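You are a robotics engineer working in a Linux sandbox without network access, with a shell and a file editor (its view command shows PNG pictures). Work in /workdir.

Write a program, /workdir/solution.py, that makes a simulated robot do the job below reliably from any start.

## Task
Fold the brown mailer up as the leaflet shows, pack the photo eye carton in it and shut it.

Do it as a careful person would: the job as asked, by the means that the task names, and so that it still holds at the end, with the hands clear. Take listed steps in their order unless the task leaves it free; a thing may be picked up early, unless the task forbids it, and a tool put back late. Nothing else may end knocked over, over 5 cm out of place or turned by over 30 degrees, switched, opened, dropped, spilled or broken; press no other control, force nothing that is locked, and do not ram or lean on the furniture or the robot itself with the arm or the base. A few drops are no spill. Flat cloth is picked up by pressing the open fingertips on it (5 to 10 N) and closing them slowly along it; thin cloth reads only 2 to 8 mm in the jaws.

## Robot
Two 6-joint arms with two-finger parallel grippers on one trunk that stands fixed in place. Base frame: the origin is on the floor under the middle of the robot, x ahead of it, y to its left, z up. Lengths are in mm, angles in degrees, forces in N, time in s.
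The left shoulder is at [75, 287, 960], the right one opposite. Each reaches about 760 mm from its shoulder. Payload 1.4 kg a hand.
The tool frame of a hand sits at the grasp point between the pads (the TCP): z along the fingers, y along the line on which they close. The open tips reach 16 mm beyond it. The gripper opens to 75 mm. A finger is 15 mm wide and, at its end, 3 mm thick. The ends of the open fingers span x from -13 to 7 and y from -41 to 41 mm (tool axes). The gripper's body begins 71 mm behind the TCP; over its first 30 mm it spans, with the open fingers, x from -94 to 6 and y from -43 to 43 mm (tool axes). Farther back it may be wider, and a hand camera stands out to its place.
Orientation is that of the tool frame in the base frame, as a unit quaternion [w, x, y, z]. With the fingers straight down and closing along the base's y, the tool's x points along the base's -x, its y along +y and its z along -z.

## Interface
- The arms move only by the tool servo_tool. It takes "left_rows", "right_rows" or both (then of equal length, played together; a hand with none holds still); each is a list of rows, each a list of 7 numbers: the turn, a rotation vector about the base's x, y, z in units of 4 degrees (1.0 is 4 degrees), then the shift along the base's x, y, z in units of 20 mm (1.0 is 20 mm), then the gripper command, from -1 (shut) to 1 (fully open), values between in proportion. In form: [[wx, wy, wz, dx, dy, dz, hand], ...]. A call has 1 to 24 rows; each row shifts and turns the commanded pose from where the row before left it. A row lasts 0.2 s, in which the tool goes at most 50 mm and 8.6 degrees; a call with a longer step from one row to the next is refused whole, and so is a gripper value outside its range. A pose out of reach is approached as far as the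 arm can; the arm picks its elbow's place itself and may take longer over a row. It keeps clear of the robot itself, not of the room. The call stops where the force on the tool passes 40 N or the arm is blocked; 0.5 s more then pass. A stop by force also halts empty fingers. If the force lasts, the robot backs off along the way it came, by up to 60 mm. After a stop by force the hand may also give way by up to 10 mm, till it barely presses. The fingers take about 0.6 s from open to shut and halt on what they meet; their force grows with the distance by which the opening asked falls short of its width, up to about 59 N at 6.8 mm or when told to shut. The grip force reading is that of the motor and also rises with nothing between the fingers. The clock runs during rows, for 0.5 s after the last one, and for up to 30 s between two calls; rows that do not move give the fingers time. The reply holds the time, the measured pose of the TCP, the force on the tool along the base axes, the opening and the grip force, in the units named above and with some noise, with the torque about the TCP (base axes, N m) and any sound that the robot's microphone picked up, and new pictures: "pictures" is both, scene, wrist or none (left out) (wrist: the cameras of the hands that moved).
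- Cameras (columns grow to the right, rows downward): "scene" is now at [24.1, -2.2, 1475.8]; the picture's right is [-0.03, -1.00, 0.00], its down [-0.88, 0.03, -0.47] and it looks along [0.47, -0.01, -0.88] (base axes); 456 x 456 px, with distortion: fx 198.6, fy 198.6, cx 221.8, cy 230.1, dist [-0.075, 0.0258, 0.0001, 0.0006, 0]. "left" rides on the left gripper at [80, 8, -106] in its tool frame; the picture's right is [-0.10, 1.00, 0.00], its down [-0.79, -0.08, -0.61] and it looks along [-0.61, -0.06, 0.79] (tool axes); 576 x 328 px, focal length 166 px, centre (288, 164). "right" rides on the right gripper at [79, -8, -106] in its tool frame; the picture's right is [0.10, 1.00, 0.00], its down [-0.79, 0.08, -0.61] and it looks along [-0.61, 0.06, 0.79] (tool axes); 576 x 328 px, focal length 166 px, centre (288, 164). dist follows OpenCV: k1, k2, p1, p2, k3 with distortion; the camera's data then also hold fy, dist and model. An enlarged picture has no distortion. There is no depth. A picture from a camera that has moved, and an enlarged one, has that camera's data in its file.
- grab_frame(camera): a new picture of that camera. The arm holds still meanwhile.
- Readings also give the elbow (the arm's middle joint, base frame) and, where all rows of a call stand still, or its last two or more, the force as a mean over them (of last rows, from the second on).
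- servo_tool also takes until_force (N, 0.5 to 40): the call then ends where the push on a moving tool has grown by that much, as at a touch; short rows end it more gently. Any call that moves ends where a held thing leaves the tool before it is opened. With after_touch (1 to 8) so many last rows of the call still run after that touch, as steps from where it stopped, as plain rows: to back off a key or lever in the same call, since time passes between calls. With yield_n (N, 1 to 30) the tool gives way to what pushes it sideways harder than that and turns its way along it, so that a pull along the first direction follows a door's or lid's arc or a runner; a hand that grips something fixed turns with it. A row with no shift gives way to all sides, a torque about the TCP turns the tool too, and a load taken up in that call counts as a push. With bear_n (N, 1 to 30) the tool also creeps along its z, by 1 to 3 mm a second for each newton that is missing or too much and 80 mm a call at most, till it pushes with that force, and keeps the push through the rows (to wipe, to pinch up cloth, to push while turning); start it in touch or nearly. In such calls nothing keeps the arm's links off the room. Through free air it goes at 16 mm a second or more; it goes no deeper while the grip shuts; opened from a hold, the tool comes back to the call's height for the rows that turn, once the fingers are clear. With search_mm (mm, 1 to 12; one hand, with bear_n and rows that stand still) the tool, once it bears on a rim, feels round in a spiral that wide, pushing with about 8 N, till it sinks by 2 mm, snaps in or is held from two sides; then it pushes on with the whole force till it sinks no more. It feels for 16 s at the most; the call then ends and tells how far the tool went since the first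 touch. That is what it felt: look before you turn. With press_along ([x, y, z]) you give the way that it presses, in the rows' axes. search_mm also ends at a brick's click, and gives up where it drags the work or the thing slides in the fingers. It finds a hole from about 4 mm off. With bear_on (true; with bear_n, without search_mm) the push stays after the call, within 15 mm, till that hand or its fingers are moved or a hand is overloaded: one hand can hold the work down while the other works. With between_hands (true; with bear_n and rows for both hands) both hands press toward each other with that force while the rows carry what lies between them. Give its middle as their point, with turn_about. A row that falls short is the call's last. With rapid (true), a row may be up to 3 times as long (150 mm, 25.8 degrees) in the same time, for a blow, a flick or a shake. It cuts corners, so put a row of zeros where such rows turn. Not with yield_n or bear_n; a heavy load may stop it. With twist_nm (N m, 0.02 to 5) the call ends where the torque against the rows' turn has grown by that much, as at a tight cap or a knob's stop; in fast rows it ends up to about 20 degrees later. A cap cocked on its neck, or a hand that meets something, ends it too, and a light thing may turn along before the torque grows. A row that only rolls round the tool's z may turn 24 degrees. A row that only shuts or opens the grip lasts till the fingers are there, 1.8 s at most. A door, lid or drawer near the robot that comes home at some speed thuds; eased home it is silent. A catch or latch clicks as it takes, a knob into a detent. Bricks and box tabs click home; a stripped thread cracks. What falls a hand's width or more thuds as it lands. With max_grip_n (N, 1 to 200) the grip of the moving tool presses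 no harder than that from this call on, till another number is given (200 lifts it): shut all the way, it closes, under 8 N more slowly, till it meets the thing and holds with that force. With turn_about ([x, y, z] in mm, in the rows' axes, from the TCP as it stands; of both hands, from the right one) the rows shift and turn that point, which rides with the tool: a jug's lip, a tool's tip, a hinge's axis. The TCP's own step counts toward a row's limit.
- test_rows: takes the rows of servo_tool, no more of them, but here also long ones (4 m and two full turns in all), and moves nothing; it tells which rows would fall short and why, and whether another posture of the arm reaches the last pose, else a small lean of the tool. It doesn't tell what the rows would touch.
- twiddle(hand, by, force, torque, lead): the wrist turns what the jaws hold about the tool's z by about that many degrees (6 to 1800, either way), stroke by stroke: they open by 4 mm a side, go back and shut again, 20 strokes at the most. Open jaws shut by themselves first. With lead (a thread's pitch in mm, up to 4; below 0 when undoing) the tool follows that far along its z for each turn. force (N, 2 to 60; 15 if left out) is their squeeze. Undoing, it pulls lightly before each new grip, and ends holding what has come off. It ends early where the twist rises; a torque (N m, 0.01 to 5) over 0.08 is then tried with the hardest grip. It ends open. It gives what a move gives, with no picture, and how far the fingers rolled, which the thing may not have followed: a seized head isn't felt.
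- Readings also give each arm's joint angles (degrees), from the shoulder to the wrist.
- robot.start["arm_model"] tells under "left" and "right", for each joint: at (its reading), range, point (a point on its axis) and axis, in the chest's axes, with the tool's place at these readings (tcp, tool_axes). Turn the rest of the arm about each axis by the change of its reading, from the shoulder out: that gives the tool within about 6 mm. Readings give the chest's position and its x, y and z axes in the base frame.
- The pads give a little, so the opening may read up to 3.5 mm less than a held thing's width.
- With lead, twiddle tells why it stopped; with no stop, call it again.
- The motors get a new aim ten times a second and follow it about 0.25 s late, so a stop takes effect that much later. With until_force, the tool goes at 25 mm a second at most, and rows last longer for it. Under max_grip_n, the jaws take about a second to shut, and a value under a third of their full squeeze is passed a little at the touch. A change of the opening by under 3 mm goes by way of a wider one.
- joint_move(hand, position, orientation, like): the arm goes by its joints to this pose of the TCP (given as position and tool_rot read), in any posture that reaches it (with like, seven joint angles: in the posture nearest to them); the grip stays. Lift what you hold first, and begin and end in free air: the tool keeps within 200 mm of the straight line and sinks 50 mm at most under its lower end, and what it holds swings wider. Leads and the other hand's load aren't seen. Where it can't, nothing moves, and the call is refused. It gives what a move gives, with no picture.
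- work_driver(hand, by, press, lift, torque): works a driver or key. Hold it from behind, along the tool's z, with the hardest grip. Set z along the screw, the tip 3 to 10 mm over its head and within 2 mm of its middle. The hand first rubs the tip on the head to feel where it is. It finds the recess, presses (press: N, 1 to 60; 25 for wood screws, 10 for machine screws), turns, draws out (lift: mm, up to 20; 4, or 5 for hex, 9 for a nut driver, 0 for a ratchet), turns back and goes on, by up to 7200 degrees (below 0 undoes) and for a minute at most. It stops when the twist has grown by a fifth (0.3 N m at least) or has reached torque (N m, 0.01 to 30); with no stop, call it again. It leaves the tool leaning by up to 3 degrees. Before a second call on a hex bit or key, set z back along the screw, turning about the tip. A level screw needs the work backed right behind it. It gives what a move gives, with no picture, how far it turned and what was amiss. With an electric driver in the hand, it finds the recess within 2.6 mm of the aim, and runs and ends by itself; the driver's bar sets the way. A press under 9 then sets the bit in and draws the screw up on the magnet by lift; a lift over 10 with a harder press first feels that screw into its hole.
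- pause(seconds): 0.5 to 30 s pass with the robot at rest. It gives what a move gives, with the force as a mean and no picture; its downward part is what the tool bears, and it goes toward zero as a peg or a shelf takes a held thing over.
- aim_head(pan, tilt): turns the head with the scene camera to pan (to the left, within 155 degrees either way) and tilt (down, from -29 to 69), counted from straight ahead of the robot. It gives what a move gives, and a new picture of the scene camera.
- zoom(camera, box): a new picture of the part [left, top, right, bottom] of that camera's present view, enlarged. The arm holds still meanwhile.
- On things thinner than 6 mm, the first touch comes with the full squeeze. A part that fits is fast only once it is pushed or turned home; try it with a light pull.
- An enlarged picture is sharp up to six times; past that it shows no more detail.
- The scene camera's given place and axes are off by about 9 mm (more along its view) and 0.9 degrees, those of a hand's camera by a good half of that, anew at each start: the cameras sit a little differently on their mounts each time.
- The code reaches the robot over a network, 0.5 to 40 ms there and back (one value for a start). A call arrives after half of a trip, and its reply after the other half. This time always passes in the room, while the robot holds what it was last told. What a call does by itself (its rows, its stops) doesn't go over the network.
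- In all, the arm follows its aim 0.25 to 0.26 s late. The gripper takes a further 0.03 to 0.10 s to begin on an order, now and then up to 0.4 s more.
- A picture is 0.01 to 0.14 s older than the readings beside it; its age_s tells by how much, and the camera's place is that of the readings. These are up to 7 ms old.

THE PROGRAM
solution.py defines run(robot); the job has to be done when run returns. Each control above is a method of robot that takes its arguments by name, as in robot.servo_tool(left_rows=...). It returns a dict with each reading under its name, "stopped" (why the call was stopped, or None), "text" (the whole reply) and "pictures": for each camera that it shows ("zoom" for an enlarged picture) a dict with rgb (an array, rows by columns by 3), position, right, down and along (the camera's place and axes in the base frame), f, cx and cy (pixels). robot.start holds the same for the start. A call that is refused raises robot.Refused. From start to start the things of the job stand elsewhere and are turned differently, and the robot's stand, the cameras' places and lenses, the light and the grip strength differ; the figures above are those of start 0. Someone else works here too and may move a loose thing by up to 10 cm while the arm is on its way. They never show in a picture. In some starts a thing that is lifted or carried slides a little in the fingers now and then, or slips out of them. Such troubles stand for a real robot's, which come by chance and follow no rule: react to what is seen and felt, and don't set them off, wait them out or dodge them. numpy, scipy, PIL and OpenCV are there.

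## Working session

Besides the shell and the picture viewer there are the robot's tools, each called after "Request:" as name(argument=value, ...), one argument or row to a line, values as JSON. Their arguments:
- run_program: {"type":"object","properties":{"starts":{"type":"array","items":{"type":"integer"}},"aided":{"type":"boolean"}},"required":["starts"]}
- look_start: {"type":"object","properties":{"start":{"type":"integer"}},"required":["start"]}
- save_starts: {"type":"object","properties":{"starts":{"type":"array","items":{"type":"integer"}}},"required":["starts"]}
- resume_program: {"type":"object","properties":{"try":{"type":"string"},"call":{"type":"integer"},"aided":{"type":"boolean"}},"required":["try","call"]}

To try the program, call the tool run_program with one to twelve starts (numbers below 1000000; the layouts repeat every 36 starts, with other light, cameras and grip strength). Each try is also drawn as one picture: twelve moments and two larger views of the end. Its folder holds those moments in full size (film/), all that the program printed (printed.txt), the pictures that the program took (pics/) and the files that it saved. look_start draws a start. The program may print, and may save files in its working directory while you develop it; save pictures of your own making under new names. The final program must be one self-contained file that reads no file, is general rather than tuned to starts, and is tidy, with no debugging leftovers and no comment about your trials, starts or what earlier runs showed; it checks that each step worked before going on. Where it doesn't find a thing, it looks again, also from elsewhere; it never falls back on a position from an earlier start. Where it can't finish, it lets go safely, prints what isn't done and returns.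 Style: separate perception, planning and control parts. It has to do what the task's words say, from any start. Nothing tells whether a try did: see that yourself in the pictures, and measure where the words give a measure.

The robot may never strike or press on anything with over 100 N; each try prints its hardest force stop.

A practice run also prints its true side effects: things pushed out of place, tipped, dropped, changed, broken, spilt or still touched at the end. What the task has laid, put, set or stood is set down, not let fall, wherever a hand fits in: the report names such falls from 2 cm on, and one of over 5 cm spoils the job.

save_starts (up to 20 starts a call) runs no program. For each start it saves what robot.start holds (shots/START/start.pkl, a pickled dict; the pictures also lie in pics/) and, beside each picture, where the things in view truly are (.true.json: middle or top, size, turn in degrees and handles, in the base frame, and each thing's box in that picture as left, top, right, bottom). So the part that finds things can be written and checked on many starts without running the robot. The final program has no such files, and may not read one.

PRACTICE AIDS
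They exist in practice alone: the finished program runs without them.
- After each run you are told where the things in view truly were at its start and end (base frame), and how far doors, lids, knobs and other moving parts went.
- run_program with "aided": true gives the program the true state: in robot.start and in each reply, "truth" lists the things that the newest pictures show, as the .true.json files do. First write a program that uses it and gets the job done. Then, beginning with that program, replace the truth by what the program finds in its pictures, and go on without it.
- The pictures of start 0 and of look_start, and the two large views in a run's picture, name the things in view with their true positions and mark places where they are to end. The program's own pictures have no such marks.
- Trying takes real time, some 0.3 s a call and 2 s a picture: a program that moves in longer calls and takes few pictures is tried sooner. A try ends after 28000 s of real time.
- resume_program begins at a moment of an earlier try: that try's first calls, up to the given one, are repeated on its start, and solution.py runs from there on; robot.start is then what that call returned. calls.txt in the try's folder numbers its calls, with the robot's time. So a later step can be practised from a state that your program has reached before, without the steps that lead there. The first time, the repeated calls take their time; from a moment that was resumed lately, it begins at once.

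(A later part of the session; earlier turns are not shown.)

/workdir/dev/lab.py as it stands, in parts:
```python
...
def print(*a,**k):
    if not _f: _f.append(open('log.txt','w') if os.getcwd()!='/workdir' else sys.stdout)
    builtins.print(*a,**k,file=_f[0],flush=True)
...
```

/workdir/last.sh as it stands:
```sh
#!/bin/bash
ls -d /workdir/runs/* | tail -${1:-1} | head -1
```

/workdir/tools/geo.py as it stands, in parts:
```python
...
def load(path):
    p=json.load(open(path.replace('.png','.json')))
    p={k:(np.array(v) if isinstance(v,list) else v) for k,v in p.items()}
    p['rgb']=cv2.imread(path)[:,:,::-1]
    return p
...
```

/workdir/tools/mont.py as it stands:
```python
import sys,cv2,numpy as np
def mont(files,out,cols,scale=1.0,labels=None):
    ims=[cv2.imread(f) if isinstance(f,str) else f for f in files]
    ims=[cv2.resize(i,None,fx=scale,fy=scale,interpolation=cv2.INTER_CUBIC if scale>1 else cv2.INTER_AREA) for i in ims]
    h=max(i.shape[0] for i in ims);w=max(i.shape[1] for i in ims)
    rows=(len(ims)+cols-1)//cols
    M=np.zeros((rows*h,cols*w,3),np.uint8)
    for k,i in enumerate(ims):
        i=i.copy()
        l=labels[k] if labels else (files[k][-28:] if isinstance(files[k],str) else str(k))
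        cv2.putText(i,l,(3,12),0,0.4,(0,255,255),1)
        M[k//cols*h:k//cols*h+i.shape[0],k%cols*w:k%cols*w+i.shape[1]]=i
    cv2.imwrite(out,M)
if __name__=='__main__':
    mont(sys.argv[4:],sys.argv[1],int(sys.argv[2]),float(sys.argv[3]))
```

```bash
cd /workdir; cat src/a_geom.py src/b_card.py src/c_arm.py
```

```text
"""Fold the brown mailer, pack the photo eye carton in it and shut the lid.

Lengths are in mm, angles in degrees, forces in N. The parts, in order: geometry, models of the
card and of the arms, perception, planning, control, and the job itself.
"""
from collections import namedtuple

import cv2
import numpy as np
from scipy import ndimage
from scipy.optimize import least_squares
from scipy.spatial.transform import Rotation

# ---------------------------------------------------------------------------------- geometry

EX, EY, EZ = np.eye(3)
HANDS = ('left', 'right')
OTHER = {'left': 'right', 'right': 'left'}
SIGN = {'left': -1, 'right': 1}
TABLE = 730.0


class Failure(Exception):
    """A step could not be finished."""


def vec(*values):
    return np.array(values, float)


def sin(angle):
    return np.sin(np.radians(angle))


def cos(angle):
    return np.cos(np.radians(angle))


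def bearing(v):
    return np.degrees(np.arctan2(v[1], v[0]))


def wrap(angle, period=360):
    return (angle + period / 2) % period - period / 2


def unit(v):
    v = np.asarray(v, float)
    return v / (np.linalg.norm(v, axis=-1, keepdims=True) + 1e-12)


def turn(axis, angle):
    """Rotation matrix about a unit axis."""
    x, y, z = axis
    k = np.array([[0, -z, y], [z, 0, -x], [-y, x, 0]])
    return np.eye(3) + sin(angle) * k + (1 - cos(angle)) * k @ k


def from_rotvec(v):
    return turn(unit(v), np.linalg.norm(v))


def to_rotvec(rot):
    return Rotation.from_matrix(rot).as_rotvec(degrees=True)


def blend(rot0, rot1, share):
    return from_rotvec(to_rotvec(rot1 @ rot0.T) * share) @ rot0


def axes(z, x):
    """Orientation with the given z, and with its x as near to the given one as can be."""
    z = unit(z)
    x = unit(np.asarray(x, float) - z * (z @ x))
    return np.column_stack([x, np.cross(z, x), z])


class Place:
    """A frame lying on the table top."""

    def __init__(self, x, y, yaw):
        self.origin, self.yaw, self.rot = vec(x, y, TABLE), yaw, turn(EZ, yaw)

    def world(self, points):
        return self.origin + np.asarray(points, float) @ self.rot.T

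    def local(self, points):
        return (np.asarray(points, float) - self.origin) @ self.rot

    def values(self):
        return vec(*self.origin[:2], self.yaw)


# ---------------------------------------------------------------------------- model: the card
# The mailer's frame lies under the middle of its floor: x to its right, y toward its lid.

HALF = 1.5
Panel = namedtuple('Panel', 'parent hinge outward outline')


def mirrored(outline):
    return [(-x, y) for x, y in outline[::-1]]


def flipped(outline):
    return [(x, -y) for x, y in outline[::-1]]


def cut_pattern():
    """The panels of the flat blank, each with the crease that joins it to its parent."""
    def whole(half):
        return half + mirrored(half)

    def band(half):
        return half + flipped(half)

    panels = {
        'floor': Panel(None, (0, 0), (0, 1), whole([(93, -56.5), (93, 56.5)])),
        'front': Panel('floor', (0, -56.5), (0, -1), whole(
            [(0.01, -98.3), (5.5, -99.8), (9.5, -103.8), (11, -109.3), (90, -109.3), (90, -56.5)])),
        'back': Panel('floor', (0, 56.5), (0, 1), whole([(90, 56.5), (90, 109.4)])),
        'lid': Panel('back', (0, 109.4), (0, 1), whole([(82.4, 109.4), (82.4, 218.7)])),
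        'flap': Panel('lid', (0, 218.7), (0, 1), whole(
            [(77.2, 218.7), (77.2, 243), (74.5, 254), (66.5, 262.2), (56, 265)]))}
    ear = [(90, 59.5), (138.3, 59.5), (142.3, 63.5), (142.3, 91.3), (117, 105.3), (90, 107.3)]
    wing = [(82.4, 112.3), (89, 113.3), (96, 117.3), (104, 124), (112, 133.5), (119, 144.5),
            (125.8, 158), (125.8, 196.3), (82.4, 211.8)]
    outer = band([(93, -56.5), (99, -57.8), (146, -57.8)])
    top = band([(146, -53.6), (153, -53.4)])
    inner = band([(153, -53.4), (204, -50.6), (204, -39.5), (206.7, -38), (206.7, -21), (204, -19.5)])
    for side in HANDS:
        for name, parent, x, outline in (
                ('front ear', 'front', 90, flipped(ear)), ('back ear', 'back', 90, ear),
                ('wing', 'lid', 82.4, wing), ('outer', 'floor', 93, outer),
                ('top', side + ' outer', 146, top), ('inner', side + ' top', 153, inner)):
            panels[f'{side} {name}'] = Panel(parent, (x * SIGN[side], 0), (SIGN[side], 0),
                                             outline if side == 'right' else mirrored(outline))
    return panels


PANELS = cut_pattern()
NAMES = list(PANELS)
SLOTS = [[(s * x, t * y) for x, y in ((84.5, 17.8), (89, 17.8), (89, 41.3), (84.5, 41.3))]
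         for s in (1, -1) for t in (1, -1)]


def panel_poses(angles):
    """For each panel (rot, shift), which take its flat mid-plane points to the mailer's frame."""
    poses = {'floor': (np.eye(3), vec(0, 0, HALF))}
    for name in NAMES[1:]:
        panel = PANELS[name]
        rot, shift = poses[panel.parent]
        fold = turn((panel.outward[1], -panel.outward[0], 0), angles.get(name, 0.0))
        hinge = vec(*panel.hinge, 0)
        poses[name] = rot @ fold, shift + rot @ (hinge - fold @ hinge)
    return poses


def rim_samples(step=4.0):
    """Rows of (panel, x, y, outward x, outward y, joined panel or -1) along all outlines."""
    outlines = [np.array(PANELS[name].outline, np.float32) for name in NAMES]
    loops = [(i, loop, 1) for i, loop in enumerate(outlines)]
    loops += [(0, np.array(slot, np.float32), -1) for slot in SLOTS]
    rows = []
    for index, loop, sense in loops:
        sense *= np.sign(cv2.contourArea(loop, True))
        for a, b in zip(loop, np.roll(loop, -1, 0)):
            length = np.linalg.norm(b - a)
            if length < 5:
                continue
            along = (b - a) / length
            outward = sense * vec(along[1], -along[0])
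            count = max(1, int((length - 2) / step))
            for share in (np.arange(count) + 0.5) / count:
                point = a + along * (1 + share * (length - 2))
                probe = tuple(map(float, point + 0.5 * outward))
                joined = [i for i, other in enumerate(outlines)
                          if i != index and cv2.pointPolygonTest(other, probe, False) > 0]
                rows.append((index, *point, *outward, joined[0] if joined else -1))
    return np.array(rows)


RIM = rim_samples()


# ---------------------------------------------------------------------------- model: the arms
# An arm's pose is that of its tip: the point midway between the ends of its fingers.

TIP = vec(0, 0, 16)
NO_FORCE = np.zeros(3)
Sighting = namedtuple('Sighting', 'joints lead mount position rot weight')


class Arm:
    """Kinematics of one arm, and the errors between what its motors read and where it truly is."""
    LOW = vec(-148, -88, 2, -88, 2, -118)
    HIGH = vec(173, 118, 175, 88, 178, 118)
    LINKS = np.array([[20, 0, 0], [0, 0, 264], [-60, 0, 245], [0, 0, 74], [0, 0, 0], [44, 0, 182.3]])
    CENTRES = np.array([[0, 0, 0], [0, 0, 132], [-54, 0, 122], [0, 0, 55], [0, 0, 35], [0, 0, 90]])
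    MASSES = vec(0.15, 1.47, 0.98, 0.47, 0.4, 0.8)
    STIFFNESS = vec(80, 80, 80, 10, 10, 10)            # N m per radian
    FRICTION = vec(0.37, 0.47, 0.4, 0.62, 0.65, 0.62)  # lead of the command that starts an unloaded joint
    BINDING = vec(0.086, 0.086, 0.086, 0.38, 0.38, 0.38)  # and its growth for each N m of load
    SAG = vec(0, 0.039, 0.084, 0.254, 0.579, 0)        # degrees per N m of weight
    PLAY = vec(0.175, 0.071, 0.031, 0.05, 0.104, 0.062)
    # Balls that cover the arm: link, middle in the link's frame, radius.
    BALLS = np.array([
        (1, 0, 0, 130, 45), (1, 0, 0, 200, 45), (2, 0, 0, 0, 60), (2, -55, 0, 40, 52), (2, -60, 0, 100, 42),
        (2, -60, 0, 150, 40), (2, -60, 0, 200, 38), (2, -60, 0, 245, 38), (3, -42, 0, 28, 34), (3, -45, 0, 74, 33),
        (3, -72, 0, 74, 37), (4, 0, 0, -12, 35), (4, 0, 0, 25, 32), (4, 0, 0, 55, 33),
        *[(5, x, y, 95, 26) for x in (-30, 0, 30) for y in (-27, 27)], (5, 12, 0, 130, 32), (5, 36, 0, 160, 16),
        (5, 55, 0, 45, 12), (5, 90, 0, 50, 12), (5, 126, 0, 55, 24)])
    # Unknown at the start: joint offsets, camera shift and turn, shoulder shift and turn.
    USUAL = vec(*[0] * 16, -0.75, 0)
    SPREAD = vec(0.5, 0.5, 0.5, 2.5, 2, 1.5, 4, 4, 4, 0.5, 0.5, 0.5, 16, 14, 8, 0.3, 0.4, 1)

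    def __init__(self, hand, shoulder):
        self.sign, self.shoulder = SIGN[hand], np.asarray(shoulder, float)
        self.errors, self.sightings = self.USUAL.copy(), []

    def links(self, q):
        """Each joint's point and axis and each link's orientation, then the tip."""
        s, point, rot = self.sign, self.shoulder, np.eye(3)
        points, spins, rots = [], [], []
        for axis, angle, link in zip((s * EZ, EY, EY, EY, s * EX, s * EZ), q - vec(0, 0, 0, 0, 90, 0),
                                     self.LINKS):
            points.append(point)
            spins.append(rot @ axis)
            rot = rot @ turn(axis, angle)
            rots.append(rot)
            point = point + rot @ link
        return np.array(points), np.array(spins), np.array(rots), point

    def forward(self, q):
        _, _, rots, tip = self.links(q)
        return tip, rots[-1]

    def spheres(self, q):
        points, _, rots, _ = self.links(q)
        link = self.BALLS[:, 0]
        return points[link] + np.einsum('kij,kj->ki', rots[link], self.BALLS[:, 1:4]), self.BALLS[:, 4]

    def inverse(self, tip, rot):
        """Joint angles for a pose, and how far they are from the nearest limit."""
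        wrist = tip - rot @ self.LINKS[5] - self.shoulder
        heading = bearing(wrist)
        r = turn(EZ, -heading) @ rot
        pitch = (bearing((r[2, 2], r[0, 2])) + 60) % 360 - 60
        out, up = np.hypot(*wrist[:2]) - 20 - 74 * sin(pitch), wrist[2] - 74 * cos(pitch)
        upper, lower, span = 264, np.hypot(60, 245), np.hypot(out, up)
        bend = np.degrees(np.arccos(np.clip((span**2 - upper**2 - lower**2) / (2 * upper * lower), -1, 1)))
        shoulder = bearing((up, out)) - bearing((upper + lower * cos(bend), lower * sin(bend)))
        elbow = bend + bearing((245, 60))
        q = vec(self.sign * heading, shoulder, elbow, pitch - shoulder - elbow,
                90 - self.sign * np.degrees(np.arcsin(np.clip(r[1, 2], -1, 1))),
                self.sign * bearing((r[1, 1], r[1, 0])))
        return q, min((q - self.LOW).min(), (self.HIGH - q).min(), 0.7 * (upper + lower - span))

    def weight(self, q):
        """The torque of the arm's weight about each joint."""
        points, spins, rots, _ = self.links(q)
        centres = points + np.einsum('kij,kj->ki', rots, self.CENTRES)
        mass = np.cumsum(self.MASSES[::-1])[::-1, None]
        moment = np.cumsum((self.MASSES[:, None] * centres)[::-1], 0)[::-1] - mass * points
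        return (np.cross(moment, -0.00981 * EZ) * spins).sum(1)

    def sag(self, q):
        return self.SAG * self.weight(q)

    def levers(self, q):
        """The tip's shift for a radian of each joint."""
        points, spins, _, tip = self.links(q)
        return np.cross(spins, tip - points)

    def give(self, q, force):
        """The lead of the command over the joints that makes the tip push with this force."""
        return np.degrees(self.levers(q) @ force / 1000 / self.STIFFNESS)

    def friction(self, q, force=NO_FORCE):
        return self.FRICTION + self.BINDING * np.abs(self.weight(q) - self.levers(q) @ force / 1000)

    def bearable(self, goal, force):
        """The force, scaled down till the lead that it takes does not count as a blocked arm."""
        q, _ = self.readings(goal.tip, goal.rot)
        (tip0, rot0), (tip1, rot1) = self.forward(q), self.forward(q + self.give(q, force))
        return force * min(1, 88 / np.linalg.norm(tip1 - tip0), 13 / np.linalg.norm(to_rotvec(rot1 @ rot0.T)))

    def true_pose(self, q, lead, errors=None):
        """Where the tip truly is at these readings; lead is the command less the reading."""
        errors = self.errors if errors is None else errors
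        tip, rot = self.forward(q + errors[:6] + self.sag(q) - self.PLAY * np.clip(lead / self.friction(q), -1, 1))
        lean = from_rotvec(errors[15:])
        return self.shoulder + errors[12:15] + lean @ (tip - self.shoulder), lean @ rot

    def readings(self, tip, rot):
        """The readings at which the tip truly has this pose, and their margin to the limits."""
        lean = from_rotvec(self.errors[15:])
        q, margin = self.inverse(self.shoulder + (tip - self.shoulder - self.errors[12:15]) @ lean, lean.T @ rot)
        q = q - self.errors[:6] - self.sag(q)
        return q, min((q - self.LOW).min(), (self.HIGH - q).min(), margin + 3)

    def camera_pose(self, q, lead, mount, errors=None):
        errors = self.errors if errors is None else errors
        tip, rot = self.true_pose(q, lead, errors)
        return tip + rot @ (mount[0] + errors[6:9]), rot @ from_rotvec(errors[9:12]) @ mount[1]

    def learn(self, sighting):
        """Refit the errors to all measured poses of the hand's camera."""
        self.sightings.append(sighting)

        def misfit(errors):
            rows = [(errors - self.USUAL) / self.SPREAD]
            for seen in self.sightings:
                position, rot = self.camera_pose(seen.joints, seen.lead, seen.mount, errors)
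                rows.append(seen.weight @ np.r_[position - seen.position, to_rotvec(rot @ seen.rot.T)])
            return np.concatenate(rows)

        fit = least_squares(misfit, self.errors, x_scale=self.SPREAD, max_nfev=4)
        self.errors = fit.x
        return np.sqrt(np.mean(fit.fun[-6:] ** 2))
```

```bash
cd /workdir; cat src/d_see.py src/e_plan.py src/f_ctl.py
```

```text
# -------------------------------------------------------------------------------- perception

class View:
    """A picture together with the best known pose of its camera."""

    def __init__(self, picture):
        self.rgb = picture['rgb']
        self.position = np.array(picture['position'], float)
        self.rot = axes(picture['along'], np.array(picture['right'], float))
        self.focal = vec(picture['f'], picture.get('fy') or picture['f'])
        self.centre = vec(picture['cx'], picture['cy']) - 0.5
        self.dist = picture.get('dist')
        self.colours()

    def colours(self):
        """Balance the colours on the grey of the table, then mark card and gripper."""
        smooth = cv2.GaussianBlur(self.rgb.astype(np.float32), (0, 0), 0.7)
        light = smooth.mean(2)
        warmth = (smooth[..., 0] + 8) / (smooth[..., 2] + 8)
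        bright = light > 0.6 * np.percentile(light, 97)
        coolest = np.percentile(warmth[bright], 8)
        grey = np.median(smooth[bright & (warmth < 1.12 * coolest) & (warmth > 0.95 * coolest)], 0)
        self.tint = smooth / grey
        red, green, blue = self.tint.transpose(2, 0, 1)
        self.light, self.chroma = self.tint.mean(2), red - blue
        self.strength = self.chroma / (red + 0.05)
        self.hue = (green - blue) / np.maximum(self.chroma, 1e-3)
        self.brown = ((self.strength > 0.15) & (self.strength < 0.72) & (self.hue > 0.25) & (self.hue < 0.95)
                      & (self.light > 0.22))
        dark = ((self.light < 0.56) & (self.strength < 0.15)).astype(np.uint8)
        self.dark = cv2.morphologyEx(dark, cv2.MORPH_OPEN, np.ones((5, 5), np.uint8)) > 0

    def nudge(self, change):
        self.position = self.position + change[:3]
        self.rot = from_rotvec(change[3:]) @ self.rot

    def depth(self, points):
        return (points - self.position) @ self.rot[:, 2]

    def pixels(self, points, change=None):
        position, rot = self.position, self.rot
        if change is not None:
            position, rot = position + change[:3], from_rotvec(change[3:]) @ rot
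        seen = (np.asarray(points, float) - position) @ rot
        flat = seen[..., :2] / np.maximum(seen[..., 2:], 1.0)
        if self.dist is not None:
            r2 = np.minimum((flat**2).sum(-1, keepdims=True), 4.0)
            flat = flat * (1 + self.dist[0] * r2 + self.dist[1] * r2**2)
        return self.centre + self.focal * flat

    def inside(self, pixels, border=3):
        return ((pixels >= border) & (pixels < vec(*self.light.shape[::-1]) - 1 - border)).all(-1)


def sample(image, pixels):
    grid = np.asarray(pixels, np.float32).reshape(len(pixels), -1, 2)
    values = cv2.remap(image.astype(np.float32), grid, None, cv2.INTER_LINEAR, borderMode=cv2.BORDER_REPLICATE)
    return values.reshape(pixels.shape[:-1] + image.shape[2:])


def peak(response, steps, reach):
    """Offset and height of the best response in each row, favouring the near ones."""
    best = np.argmax(response * (1 - 0.5 * (steps / reach) ** 2), 1).clip(1, len(steps) - 2)
    before, at, after = (response[np.arange(len(best)), best + k] for k in (-1, 0, 1))
    fine = np.clip(0.5 * (before - after) / np.minimum(before - 2 * at + after, -1e-6), -1, 1)
    return steps[best] + (steps[1] - steps[0]) * fine, at


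def match_outline(view, points, outward, change, reach):
    """Where the card ends along the normal of each outline point of the flat blank."""
    pixels = view.pixels(points, change)
    along = unit(view.pixels(points + 0.5 * np.cross(EZ, outward), change) - pixels)
    normal = view.pixels(points + 0.5 * outward, change) - pixels
    normal = unit(normal - along * (normal * along).sum(1, keepdims=True))
    steps = np.arange(-reach - 1, reach + 1.01, 0.5)
    line = pixels[:, None] + steps[:, None] * normal[:, None]
    chroma = sample(view.chroma, line)
    drop, steps, line = chroma[:, :-4] - chroma[:, 4:], steps[2:-2], line[:, 2:-2]
    drop[sample(view.dark, line + 3 * normal[:, None]) > 0.1] = 0
    drop[sample(view.brown, line - 2 * normal[:, None]) < 0.5] = 0
    offset, height = peak(drop, steps, reach)
    found = (view.depth(points) > 30) & view.inside(pixels) & (height > 0.05) & (sample(view.dark, pixels) < 0.5)
    return (pixels + offset[:, None] * normal)[found], normal[found], found


def robust_step(misfit, values, centre, spread, scale, share):
    """One reweighted Gauss-Newton step; gives the new values and their information matrix."""
    residual = misfit(values)
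    slope = np.array([(misfit(values + 0.01 * e) - residual) / 0.01 for e in np.eye(len(values))]).T
    weight = share / (1 + (residual / scale) ** 2) ** 2 / scale**2
    information = slope.T @ (weight[:, None] * slope) + np.diag(spread**-2.0)
    pull = slope.T @ (weight * residual) + (values - centre) / spread**2
    return values - np.linalg.solve(information, pull), information


def locate_camera(view, place):
    """Correct a view's pose by the outline of the flat blank; gives its covariance, or None."""
    rim = RIM[RIM[:, 5] < 0]
    points = place.world(np.c_[rim[:, 1:3], np.full(len(rim), 2 * HALF)])
    outward = np.c_[rim[:, 3:5], np.zeros(len(rim))] @ place.rot.T
    change, spread = np.zeros(6), vec(15, 15, 15, 4, 4, 4)
    for reach in (30, 24, 16, 10, 6, 4, 2.5, 2, 2):
        targets, normals, found = match_outline(view, points, outward, change, reach)
        if found.sum() < 40:
            return None

        def misfit(values):
            return ((view.pixels(points[found], values) - targets) * normals).sum(1)

        for _ in range(3):
            change, information = robust_step(misfit, change, 0, spread, reach / 4, 0.25 if reach < 5 else 0.05)
    if (np.abs(misfit(change)) < 0.7).sum() < 110:
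        return None
    view.nudge(change)
    return np.linalg.inv(information)


# ---------------------------------------------------------------------------------- planning

Goal = namedtuple('Goal', 'tip rot opening force', defaults=(None,) * 4)
STAND = 150.0


def card_grid(step=9.0):
    """Rows of (panel, x, y) that cover the blank."""
    rows = [RIM[::2, :3]]
    for index, name in enumerate(NAMES):
        outline = np.array(PANELS[name].outline, np.float32)
        (x0, y0), (x1, y1) = outline.min(0), outline.max(0)
        rows.append([(index, x, y) for x in np.arange(x0 + 3.5, x1, step) for y in np.arange(y0 + 3.5, y1, step)
                     if cv2.pointPolygonTest(outline, (float(x), float(y)), False) > 0])
    return np.vstack(rows)


GRID = card_grid()


def card_points(angles, rows=GRID, lift=0.0):
    """Where these rows of (panel, x, y) lie in the mailer's frame."""
    poses = panel_poses(angles)
    rots, shifts = (np.array([poses[name][k] for name in NAMES]) for k in (0, 1))
    index = rows[:, 0].astype(int)
    return np.einsum('kij,kj->ki', rots[index], np.c_[rows[:, 1:3], np.full(len(rows), lift)]) + shifts[index]


def hand_gap(goal, points):
    """About how far each point is from the fingers, the gripper's body and the camera."""
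    x, y, z = ((points - goal.tip) @ goal.rot).T
    depth, aside = -z, np.abs(y) - goal.opening / 2
    finger = np.max([-depth, depth - 90, x - 7, 0.71 * (-x - 8 - depth), -aside, 0.95 * (aside - 3 - 0.32 * depth)], 0)
    body = np.max([85 - depth, depth - 190, x - 7, -x - 94, np.abs(y) - 48], 0)
    camera = np.max([np.abs(depth - 130) - 18, -x, x - 100, np.abs(y) - 22], 0)
    return np.min([finger, body, camera], 0)


def arm_balls(arm, goal):
    """The balls of an arm at a goal, and its margin to the joint limits and to the robot's stand."""
    q, margin = arm.readings(goal.tip, goal.rot)
    centres, radii = arm.spheres(q + arm.errors[:6])
    lead = q + arm.give(q, NO_FORCE if goal.force is None else goal.force)
    aimed = arm.spheres(lead)[0]
    room = np.maximum(aimed[:, 0] - STAND, aimed[:, 2] - 910) - radii
    return centres + arm.errors[12:15], radii, min(margin, (lead - Arm.LOW).min(), (Arm.HIGH - lead).min()), room.min()


def ball_gap(first, second):
    return (np.linalg.norm(first[0][:, None] - second[0], axis=2) - first[1][:, None] - second[1]).min()


# ----------------------------------------------------------------------------------- control

class Hands:
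    """Moves the fingertips along true paths in spite of soft, sticky joints."""

    def __init__(self, robot):
        self.robot, self.reply = robot, robot.start
        self.arms, self.command, self.goal, self.bias = {}, {}, {}, {}
        for hand in HANDS:
            points = robot.start['arm_model'][hand]['point']
            self.arms[hand] = Arm(hand, vec(*points[0][:2], points[1][2]) + robot.start['chest position'])
            self.restart(hand, self.opening(hand))

    def restart(self, hand, opening):
        """Take the present pose as the command, as the robot does at the start and after a stop."""
        self.command[hand] = *self.read_pose(hand), opening
        self.goal[hand] = Goal(*self.pose(hand), opening, NO_FORCE)
        self.bias[hand] = np.zeros(6)

    def read_pose(self, hand):
        w, x, y, z = self.reply[hand + '_tool_rot']
        rot = Rotation.from_quat([x, y, z, w]).as_matrix()
        return self.reply[hand + '_position'] + rot @ TIP, rot

    def joints(self, hand):
        """The joint readings, refined by the finer reading of the tip's place."""
        arm, q = self.arms[hand], np.delete(self.reply[hand + '_joint angles'], 2)
        levers = np.radians(arm.levers(q))
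        return q + levers @ np.linalg.solve(levers.T @ levers + 4 * np.eye(3), self.read_pose(hand)[0] - arm.forward(q)[0])

    def lead(self, hand):
        return self.arms[hand].inverse(*self.command[hand][:2])[0] - self.joints(hand)

    def pose(self, hand):
        return self.arms[hand].true_pose(self.joints(hand), self.lead(hand))

    def tip(self, hand):
        return self.pose(hand)[0]

    def opening(self, hand):
        return self.reply[hand + '_opening']

    def send(self, steps, **options):
        """Play lists of (joint command, opening), one list for each hand and all of one length."""
        poses = {hand: [self.command[hand]] for hand in steps}
        for step in zip(*steps.values()):
            ends = {hand: (*self.arms[hand].forward(np.clip(q, Arm.LOW + 0.5, Arm.HIGH - 0.5)), opening)
                    for hand, (q, opening) in zip(steps, step)}
            count = max(self.pieces(poses[hand][-1], ends[hand], 44, 8) for hand in steps)
            for hand in steps:
                (tip0, rot0, open0), (tip1, rot1, open1) = poses[hand][-1], ends[hand]
                poses[hand] += [(tip0 + (tip1 - tip0) * s, blend(rot0, rot1, s), open0 + (open1 - open0) * s)
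                                for s in np.arange(1, count + 1) / count]
        total = len(next(iter(poses.values()))) - 1
        for first in range(0, total, 24):
            batch = {hand: path[first:first + 25] for hand, path in poses.items()}
            rows = {hand + '_rows': [self.row(a, b) for a, b in zip(path, path[1:])] for hand, path in batch.items()}
            self.reply = self.robot.servo_tool(**rows, pictures='none', **options)
            for hand, path in batch.items():
                self.command[hand] = path[-1]
            if self.reply['stopped'] or 'would meet' in self.reply['text']:
                for hand in steps:
                    self.restart(hand, self.command[hand][2])
                return False
        return True

    @staticmethod
    def pieces(start, end, length, angle):
        return int(np.ceil(max(np.linalg.norm(end[0] - start[0]) / length,
                               np.linalg.norm(to_rotvec(end[1] @ start[1].T)) / angle, 1)))

    @staticmethod
    def row(start, end):
        shift = end[0] - end[1] @ TIP - start[0] + start[1] @ TIP
        return [*map(float, to_rotvec(end[1] @ start[1].T) / 4), *map(float, shift / 20),
                float(np.clip(end[2] / 37.5 - 1, -1, 1))]

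    def follow(self, paths, speed=20, spin=6, **options):
        """Run through lists of goals; the command leads each joint by its friction and its load."""
        steps = {hand: [] for hand in paths}
        last = {hand: self.arms[hand].readings(*self.pose(hand))[0] for hand in paths}
        for index in range(max(map(len, paths.values()))):
            ends = {hand: Goal(*(old if new is None else new
                                 for old, new in zip(self.goal[hand], path[min(index, len(path) - 1)])))
                    for hand, path in paths.items()}
            count = max(max(self.pieces(self.goal[hand], end, speed, spin),
                            int(np.linalg.norm(end.force - self.goal[hand].force) / 4))
                        for hand, end in ends.items())
            for hand, end in ends.items():
                arm, start = self.arms[hand], self.goal[hand]
                for s in np.arange(1, count + 1) / count:
                    q, _ = arm.readings(start.tip + (end.tip - start.tip) * s, blend(start.rot, end.rot, s))
                    force = start.force + (end.force - start.force) * s
                    lead = (arm.friction(q, force) + Arm.PLAY) * np.tanh((q - last[hand]) / 0.12)
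                    lead += arm.give(q, force) + self.bias[hand]
                    steps[hand].append((q + lead, start.opening + (end.opening - start.opening) * s))
                    last[hand] = q
                self.goal[hand] = end
        return self.send(steps, **options)

    def move(self, hand, *goals, **options):
        return self.follow({hand: goals}, **options)

    def settle(self, hand, tolerance=1.2, tries=4, free=None):
        """Work off the remaining error, except along the free direction; what a load took stays as bias."""
        arm, goal = self.arms[hand], self.goal[hand]
        for attempt in range(tries + 1):
            tip, rot = self.pose(hand)
            error = goal.tip - tip
            if free is not None:
                error -= free * (error @ free)
            if np.linalg.norm(error) < tolerance or attempt == tries:
                return np.linalg.norm(error)
            q = self.joints(hand)
            missing = arm.readings(tip + error, goal.rot)[0] - arm.readings(tip, rot)[0]
            load, friction = arm.give(q, goal.force), arm.friction(q, goal.force)
            lead, way = self.lead(hand) - load - self.bias[hand], np.sign(missing)
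            loaded = lead * way > 1.3 * friction
            self.bias[hand] = self.bias[hand] + np.where(loaded, lead - 1.3 * friction * way, 0)
            lead = np.where(lead * way > 0.6 * friction, way * np.minimum(lead * way, 1.3 * friction),
                            0.85 * friction * way)
            lead = np.where(np.abs(missing) > 0.08, missing + lead, 0.5 * (self.lead(hand) - load - self.bias[hand]))
            self.send({hand: [(q + lead + load + self.bias[hand], goal.opening)]})

    def hand_view(self, hand):
        """A picture of the hand's camera, and the camera's nominal pose on the tool."""
        view = View(self.robot.grab_frame(camera=hand)['pictures'][hand])
        tip, rot = self.read_pose(hand)
        mount = (view.position - tip) @ rot, rot.T @ view.rot
        view.position, view.rot = self.arms[hand].camera_pose(self.joints(hand), self.lead(hand), mount)
        return view, mount
```

```bash
cd /workdir; cat dev/lab.py; cat show.sh; cat build.py; cat runs/039_start14/solution.py; cat solution.py
```

```text
import sys,pickle,glob,os,time,builtins
import sol
from sol import *
np.set_printoptions(precision=1,suppress=True,linewidth=200)
_f=[]
def print(*a,**k):
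    if not _f: _f.append(open('log.txt','w') if os.getcwd()!='/workdir' else sys.stdout)
    builtins.print(*a,**k,file=_f[0],flush=True)
sol.print=print
TN={'left outer wall':'left outer','left wall top':'left top','left inner wall':'left inner','right outer wall':'right outer','right wall top':'right top','right inner wall':'right inner','front wall':'front','back wall':'back','lid':'lid','tuck flap':'flap','left lid wing':'left wing','right lid wing':'right wing','left front ear':'left front ear','right front ear':'right front ear','left back ear':'left back ear','right back ear':'right back ear'}
AB=dict(zip(TN.values(),'Lo Lt Li Ro Rt Ri F B lid flap Lw Rw LF RF LB RB'.split()))
def truth(r): return {t['name']:t for t in r.get('truth',[])}
def tangles(r):
    T=truth(r); return {a:T['brown mailer '+k]['now'] for k,a in TN.items() if 'brown mailer '+k in T}
def tplace(r):
    T=truth(r); m=T.get('brown mailer')
    if m is None: return None
    A=[(0,0)];B=[m['centre'][:2]]
    for k,v in(('left outer wall',(-93,0)),('right outer wall',(93,0)),('front wall',(0,-56.5)),('back wall',(0,56.5))):
        t=T.get('brown mailer '+k)
        if t: A.append(v);B.append(t['pivot'][:2])
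    A=np.array(A,float);B=np.array(B,float); a=A-A.mean(0);b=B-B.mean(0)
    y=np.radians(m['yaw']); s=(a[:,0]*b[:,1]-a[:,1]*b[:,0]).sum()+4000*np.sin(y); c=(a*b).sum()+4000*np.cos(y)
    yaw=np.degrees(np.arctan2(s,c)); return Place(*(B.mean(0)-turn(EZ,yaw)[:2,:2]@A.mean(0)),yaw)
def extra(r): return [l for l in r['text'].split('\n') if not l.startswith(('left_','right_','chest','head','time','left joints','right joints','stops so far'))]
def fa(a): return ' '.join(f'{AB[k]}={v:.0f}' for k,v in a.items() if abs(v)>1.5)
class Rob:
    """counts calls"""
    def __init__(s,robot,n=0): s._r=robot; s.n=n; s.start=robot.start; s.Refused=robot.Refused; s.last=robot.start
    def __getattr__(s,k):
        f=getattr(s._r,k)
        def g(**a):
            r=f(**a); s.n+=1; s.last=r
            if k=='servo_tool':
                e=extra(r)
                with open('kin.txt','a') as fk:
                    for h in HANDS: fk.write(' '.join(map(str,[SIGN[h],*r[h+'_joint angles'],*r[h+'_position'],*r[h+'_tool_rot'],*r['chest position'],*np.ravel(r['chest axes'])]))+'\n')
                if r['stopped'] or e: print(f'   #{s.n} !',r['stopped'],*[x[:150] for x in e])
            return r
        return g
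class Lab:
    def __init__(s,robot,run=None,n=0):
        s.rob=Rob(robot,n); s.angles={}; s.data={}
        if run is None:
            s.H=Hands(s.rob); s.M=tplace(robot.start); s.scene=View(robot.start['pictures']['scene'])
        else:
            d,s.M,s.scene,s.angles,s.data=pickle.load(open(glob.glob(f'/workdir/runs/{run}*/state{n}.pkl')[0],'rb'))
            s.H=Hands.__new__(Hands); s.H.__dict__.update(d); s.H.robot=s.rob
        old=Arm.readings
        def readings(a,tip,rot):
            q,m=old(a,tip,rot)
            if m<0 and s.rob.n!=s.warned: s.warned=s.rob.n; print('   IK!',a.sign,s.M.local(tip),q,f'{m:.1f}')
            return q,m
        s.warned=-1; Arm.readings=readings
    def save(s):
        d=dict(s.H.__dict__); d.pop('robot'); pickle.dump((d,s.M,s.scene,s.angles,s.data),open(f'state{s.rob.n}.pkl','wb')); print('== saved',s.rob.n)
    def take(s,r,move):
        s.angles.update(tangles(r)); P=tplace(r)
        if P is not None:
            s.P=P; s.tilt=truth(r)['brown mailer'].get('tilt')
            if move: s.M=P
        return P
    def zoom(s,p=(0,0,40),size=330,move=False):
        P=s.M.world(p); u,v=s.scene.pixels(P); h=size/2*s.scene.focal[0]/s.scene.depth(P)
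        r=s.rob.zoom(camera='scene',box=[int(u-h),int(v-h),int(u+h),int(v+h)]); s.take(r,move); return r
    def st(s,h,tag='',cam=None,finger=0,move=False):
        H=s.H; t=''
        if cam:
            r=s.zoom(move=move) if cam=='z' else s.rob.grab_frame(camera=h if cam=='w' else cam); P=s.take(r,move)
            t=fa(s.angles)+(f' | dM {s.M.local(P.origin)[:2]} {wrap(P.yaw-s.M.yaw):.1f} t{s.tilt}' if P else '')
        p,R=H.pose(h); g=H.goal[h]
        print(f'#{s.rob.n}',tag,h[0],s.M.local(p+finger*R[:,1]*H.opening(h)/2),'e',(p-g.tip)@s.M.rot,f'{np.linalg.norm(to_rotvec(R@g.rot.T)):.0f}d o{H.opening(h):.0f} gap{s.gap():.0f} F',(np.array(H.reply[h+'_ft_force'])@s.M.rot).round(),t)
    def hold(s,h,p,b,x,F=(0,0,-20),o=0,up=30):
        H=s.H; H.move(h,s.G((p[0],p[1],up),b,x,o,(0,0,0)),speed=25); H.settle(h,2); H.move(h,s.G((p[0],p[1],3)),speed=8)
        f=H.arms[h].bearable(H.goal[h],s.M.rot@vec(*F)); H.move(h,Goal(force=f)); s.st(h,f'hold {f@s.M.rot}')
    def lift(s,h,dz=35):
        H=s.H; H.move(h,Goal(force=NO_FORCE),Goal(H.goal[h].tip+EZ*dz))
    def gap(s): return ball_gap(*[arm_balls(s.H.arms[h],Goal(*s.H.pose(h))) for h in HANDS])
    def G(s,p=None,back=None,x=None,o=None,F=None,finger=0):
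        R=None if back is None else s.M.rot@axes(-vec(*back),vec(*x))
        tip=None if p is None else s.M.world(p)
        if finger: tip=tip-finger*R[:,1]*o/2
        return Goal(tip,R,o,None if F is None else s.M.rot@vec(*F))
    def calibrate(s):
        H=s.H; R0=axes(-EZ,-EX); park={'left':vec(230,480,930),'right':vec(250,-450,930)}
        H.follow({h:[Goal(park[h],R0,0)] for h in HANDS},speed=35)
        for h in HANDS:
            a=H.arms[h]; c=s.M.world((0,20,0)); rad=unit((c-a.shoulder)*[1,1,0]); tan=np.cross(EZ,rad); r0=(c-a.shoulder)@rad
            for out,side,roll,dr,dt,z in((30,0,0,0,0,120),(12,25,70,-40,-50,70),(45,0,85,30,60,70),(12,-25,-70,-40,50,70),(45,0,-85,30,-60,70),(10,0,0,-30,0,50)):
                R=axes(-EZ+rad*np.tan(np.radians(out))+tan*np.tan(np.radians(side)),-rad)@turn(EZ,roll)
                p=c+rad*(np.clip(r0+dr,330,460 if out<20 else 560)-r0)+tan*dt+EZ*z
                H.move(h,Goal(p,R),speed=35,spin=7); H.move(h,Goal())
                v,mount=H.hand_view(h); C=locate_camera(v,s.M)
                if C is None: print('cal fail'); continue
                W=np.linalg.inv(np.linalg.cholesky(C+np.diag(vec(.5,.5,.4,.09,.09,.08)**2)))
                chi=a.learn(Sighting(H.joints(h),H.lead(h),mount,v.position,v.rot,W))
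            print(h,a.errors,f'{chi:.1f}')
            H.move(h,Goal(p+EZ*100),Goal(park[h],R0),speed=35)

class Off:
    """offline checks"""
    G=Lab.G
    def __init__(s,x=342,y=111,yaw=-88.5):
        s.M=Place(x,y,yaw); s.arms={h:Arm(h,(60,-300*SIGN[h],960)) for h in HANDS}
        for a in s.arms.values(): a.errors=a.errors*0
    def chk(s,gl,gr,angles=None,skip=()):
        B=[arm_balls(s.arms[h],g) if g else None for h,g in zip(HANDS,(gl,gr))]; t=''
        for h,g,b in zip(HANDS,(gl,gr),B):
            if g is None: continue
            u=(b[0]-vec(534,293,730))@turn(EZ,-39); lf=np.maximum(-u[:,1]*.81+u[:,2]*.59,np.abs(u[:,0])-210)-b[1]
            t+=f'{h[0]}: lim{b[2]:4.0f} stand{b[3]:4.0f} leaf{lf.min():4.0f} '
            if angles is not None:
                keep=np.array([NAMES[int(i)] not in skip for i in GRID[:,0]]); P=s.M.world(card_points(angles))[keep]; d=hand_gap(g,P); far=np.linalg.norm(P-g.tip,axis=1)>12; d[~far]=99
                t+=f'card{d.min():4.0f} {NAMES[int(GRID[keep][d.argmin(),0])]:15s}'
        if gl and gr: t+=f' gap{ball_gap(*B):4.0f}'
        return t

def _drag(s,T,pts):
    H=s.H; M0=s.M; R={}
    for h in HANDS:
        rad=unit((M0.world(pts[h])-H.arms[h].shoulder)*[1,1,0]); R[h]=axes(-EZ+rad*.17,-SIGN[h]*EY)
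    H.follow({h:[Goal(M0.world(pts[h])+EZ*150,R[h],0),Goal(M0.world(pts[h])+EZ*20)] for h in HANDS},speed=35)
    H.follow({h:[Goal(M0.world(pts[h])),Goal(force=-7*EZ)] for h in HANDS},speed=8)
    way=[Place(*(M0.values()+(T.values()-M0.values())*u)) for u in np.linspace(0,1,5)]
    H.follow({h:[Goal(P.world(pts[h]),force=-7*EZ+6*unit(T.world(pts[h])-M0.world(pts[h]))) for P in way] for h in HANDS},speed=8)
    s.M=T
    H.follow({h:[Goal(force=NO_FORCE),Goal(H.tip(h)+EZ*60)] for h in HANDS},speed=15)
    s.st('left','dragged','z',move=True); print(s.M.values())
Lab.drag=_drag
def _flick(s,h,edge,d,x,N=16,o0=64,o1=56,r0=-1.8,r1=28,name=None):
    H=s.H; d=vec(*d,0); P=vec(*edge,3)-d*71
    def g(r,o,dz=0,F=0):
        u=cos(r)*d+sin(r)*EZ; return s.G(P+d*max(0,69-o)+u*o/2+EZ*dz,cos(r)*EZ-sin(r)*d,x,o,(0,0,-F))
    H.move(h,g(r0,75,70),g(r0,75,12),speed=35); H.settle(h,1.2); H.move(h,g(r0,75),g(r0,75,0,N),speed=5)
    H.move(h,g(r0,o0,0,N),Goal(),Goal()); s.st(h,f'shut g{H.reply[h+"_grasp_force"]}')
    H.move(h,*[g(r0+(r1-r0)*u**1.5,o0+(o1-o0)*u,0,N) for u in np.linspace(0,1,16)[1:]]); s.st(h,f'rolled g{H.reply[h+"_grasp_force"]}','w')
    H.move(h,g(r1,o1,0,8)._replace(opening=o1+8),Goal(force=NO_FORCE),g(r1,75,15),g(0,75,60)); s.st(h,'flicked','w',move=True)
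Lab.flick=_flick
def elastic(a): return min(a,0.4*a+7.2)
def fsign(back,x,d): return 1 if axes(-vec(*back),vec(*x))[:,1]@vec(*d)>0 else -1
#!/bin/bash
cd /workdir; D=$(./last.sh); tail -${1:-60} $D/log.txt | cut -c1-${W:-200}; tail -5 $D/printed.txt | cut -c1-200
F=$(ls $D/pics/*zoom.png 2>/dev/null | tail -${4:-12}); [ -n "$F" ] && python3 tools/mont.py v/a.png ${2:-4} ${3:-0.75} $F; true
import glob,sys
src=''.join(open(f).read() for f in sorted(glob.glob('/workdir/src/[a-z]_*.py')))
open('/workdir/dev/sol.py','w').write(src)
if len(sys.argv)>1: open('/workdir/solution.py','w').write(src)
print(len(src.split('\n')),'lines')
import sys; sys.path.insert(0,'/workdir/dev')
from lab import *
def run(robot):
    L=Lab(robot,'037',46); H=L.H; G=L.G
    L.flick('left',(-45,-109.3),(0,-1),(-1,0,0))
    if L.angles['front']<6: return
    L.hold('left',(-72,32),(-.36,.18,1),(-1,0,0),(0,-1,-18)); L.save()
    h='right'; x=(-1,0,0)
    def g(y,z,F=(0,0,0),o=55,lean=0):
        b=(sin(lean),-sin(25),cos(25)); return G((62,y,z),b,x,o,F,finger=fsign(b,x,(0,-1,0)))
    fs=fsign((0,0,1),x,(0,-1,0))
    def arc(a,r):
        f=2.9*elastic(a)/r+.5
        return g(-56.5-r*cos(a)-1.5*sin(a),1.5+r*sin(a)-1.5*cos(a),(0,f*sin(a)+(3 if a<45 else 0),f*cos(a)),lean=min(a/6,18))
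    H.move(h,g(-120,100),g(-120,16),speed=35); H.move(h,g(-118,4),speed=6); H.settle(h,1); L.st(h,'down',None,fs)
    H.move(h,g(-105,3.5,(0,2,0)),speed=4); L.st(h,'in','w',fs)
    H.move(h,arc(15,48),arc(28,45),arc(40,43),speed=5); L.st(h,'40','z',fs)
    if L.angles['front']<25: return
    H.move(h,arc(55,40),arc(70,40),arc(85,40),arc(100,40),speed=8); L.st(h,'100','z',fs)
    H.move(h,arc(115,41),arc(130,42),arc(145,42),arc(155,42),speed=8); L.st(h,'155','z',fs)
    H.settle(h,2); L.st(h,'155','w',fs)
    H.move(h,arc(130,42),arc(100,44),g(-75,75),g(-60,110),speed=12); L.st(h,'off','z',fs); L.save()
import sys; sys.path.insert(0,'/workdir/dev')
from lab import *
def run(robot):
    L=Lab(robot,'037',46); H=L.H; G=L.G; h='left'
    def flick(name,edge,d,x,N,r0,grip,push=0):
        d=vec(*d,0); P=vec(*edge,3)-d*71
        def g(r,o,dz=0,F=0):
            u=cos(r)*d+sin(r)*EZ; return G(P+u*o/2+EZ*dz,cos(r)*EZ-sin(r)*d,x,o,-F*EZ+d*push*(r>3))
        def st(pic=True):
            p,R=H.pose(h); o=H.opening(h); u=R[:,1]*np.sign(R[:,1]@L.M.rot@d); gf=H.reply[h+'_grasp_force']
            if pic: L.take(L.rob.grab_frame(camera=h),False)
            a,b=[L.M.local(p+k*u*o/2)-vec(*edge,0) for k in(1,-1)]
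            return f"[{a@d:.1f},{a[2]:.1f} {b@d:.0f} g{gf:.0f}"+(f" A{L.angles[name]:.0f}]" if pic else ']')
        H.move(h,g(r0,75,50),g(r0,75,12),speed=35,max_grip_n=200); H.settle(h,1.2); H.move(h,g(r0,75),g(r0,75,0,N),speed=5); t=''
        H.move(h,Goal(opening=0),*[Goal()]*11,max_grip_n=grip); t+=st(0); o=H.opening(h); r=r0
        for r1,n in ((1,6),(8,4),(12,3),(16,3),(20,3),(24,3),(28,3)):
            H.move(h,*[g(a,o-a*a/400,0,N)._replace(opening=0) for a in np.linspace(r,r1,n+1)[1:]]); t+=st(); r=r1
            if H.opening(h)<50: break
        o=H.opening(h); H.move(h,g(r,o,0,8)._replace(opening=min(75,o+8)),Goal(force=NO_FORCE),g(r,75,15),g(0,75,50),max_grip_n=200); L.take(L.rob.grab_frame(camera=h),True)
        print(name,grip,t,'rest',L.angles[name])
    flick('front',(-45,-109.3),(0,-1),(-1,0,0),14,-1,6)
    flick('front',(-45,-109.3),(0,-1),(-1,0,0),14,-1,6)
    flick('left back ear',(-142.3,77),(-1,0),(0,-1,0),14,-1,6)
    flick('left wing',(-125.8,172),(-1,0),(0,-1,0),14,-1,5)
```

```bash
cd /workdir; cat tools/top.py | head -30; python3 - <<'E'
import json,glob,numpy as np
for s in range(18):
    f=glob.glob(f'shots/{s}/**/*scene*.true.json',recursive=True)
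    if not f: continue
    T=json.load(open(f[0]))['things']
    if s==0: print([t['name'] for t in T if 'mailer ' not in t['name']]); print([t for t in T if 'table' in t['name'] or 'bench' in t['name']])
    o=''
    for t in T:
        if 'mailer ' in t['name']: continue
        c=t.get('centre') or t.get('top')
        if c is None: continue
        o+=f" {t['name'][:9]}:({(c[0]+c[1])*.7071:.0f},{(c[0]-c[1])*.7071:.0f},{t.get('yaw',0):.0f})"
    print(s,o)
E
```

```text
import sys; sys.path.insert(0,'/workdir/dev'); sys.path.insert(0,'/workdir/tools')
from lab import *
from mont import mont
def top(v,step=2.5):
    X,Y=np.meshgrid(np.arange(900,100,-step),np.arange(600,-400,-step),indexing='ij')
    return sample(v.rgb,v.pixels(np.dstack([X,Y,X*0+730]))).astype(np.uint8)
if __name__=='__main__':
    ims=[];ss=[int(a) for a in sys.argv[1:]]
    for s in ss:
        st=pickle.load(open(f'/workdir/shots/{s}/start.pkl','rb')); im=top(View(st['pictures']['scene']))[...,::-1].copy()
        for x in range(200,900,100):
            for y in range(-300,600,100): cv2.circle(im,(int((600-y)/2.5),int((900-x)/2.5)),2 if (x,y)==(400,0) else 1,(0,0,255),-1)
        ims.append(im)
    mont(ims,'/workdir/v/a.png',4,1,labels=[str(s) for s in ss])
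['brown mailer', 'photo eye carton']
[]
0  brown mai:(265,227,-37) photo eye:(317,472,79)
1  brown mai:(387,228,-81) photo eye:(350,569,32)
2  brown mai:(301,166,-31) photo eye:(239,506,-68)
3  brown mai:(250,288,-36) photo eye:(280,571,87) leaflet:(680,221,-62)
4  brown mai:(384,149,-13) photo eye:(400,539,39)
5  brown mai:(380,192,-58) photo eye:(330,489,-149)
6  brown mai:(437,269,18) photo eye:(397,500,-117)
7  brown mai:(374,186,-56) photo eye:(361,448,79)
8  brown mai:(238,317,-69) photo eye:(277,529,-173)
9  brown mai:(211,161,-35) photo eye:(282,500,-144)
10  brown mai:(323,209,15) photo eye:(264,477,-152)
11  brown mai:(216,293,-55) photo eye:(185,566,168)
12  brown mai:(255,115,-25) photo eye:(290,458,-109)
13  brown mai:(397,159,-80) photo eye:(353,436,-128)
14  brown mai:(331,209,-81) photo eye:(264,512,117)
15  brown mai:(380,109,-65) photo eye:(413,543,-143)
16  brown mai:(331,192,-34) photo eye:(267,470,138)
17  brown mai:(373,213,-25) photo eye:(358,552,58)
```

```bash
cd /workdir; rm -f v/a.png; python3 tools/top.py 9 12 14 11 6 13 16 2
```

```text
(no output)
```

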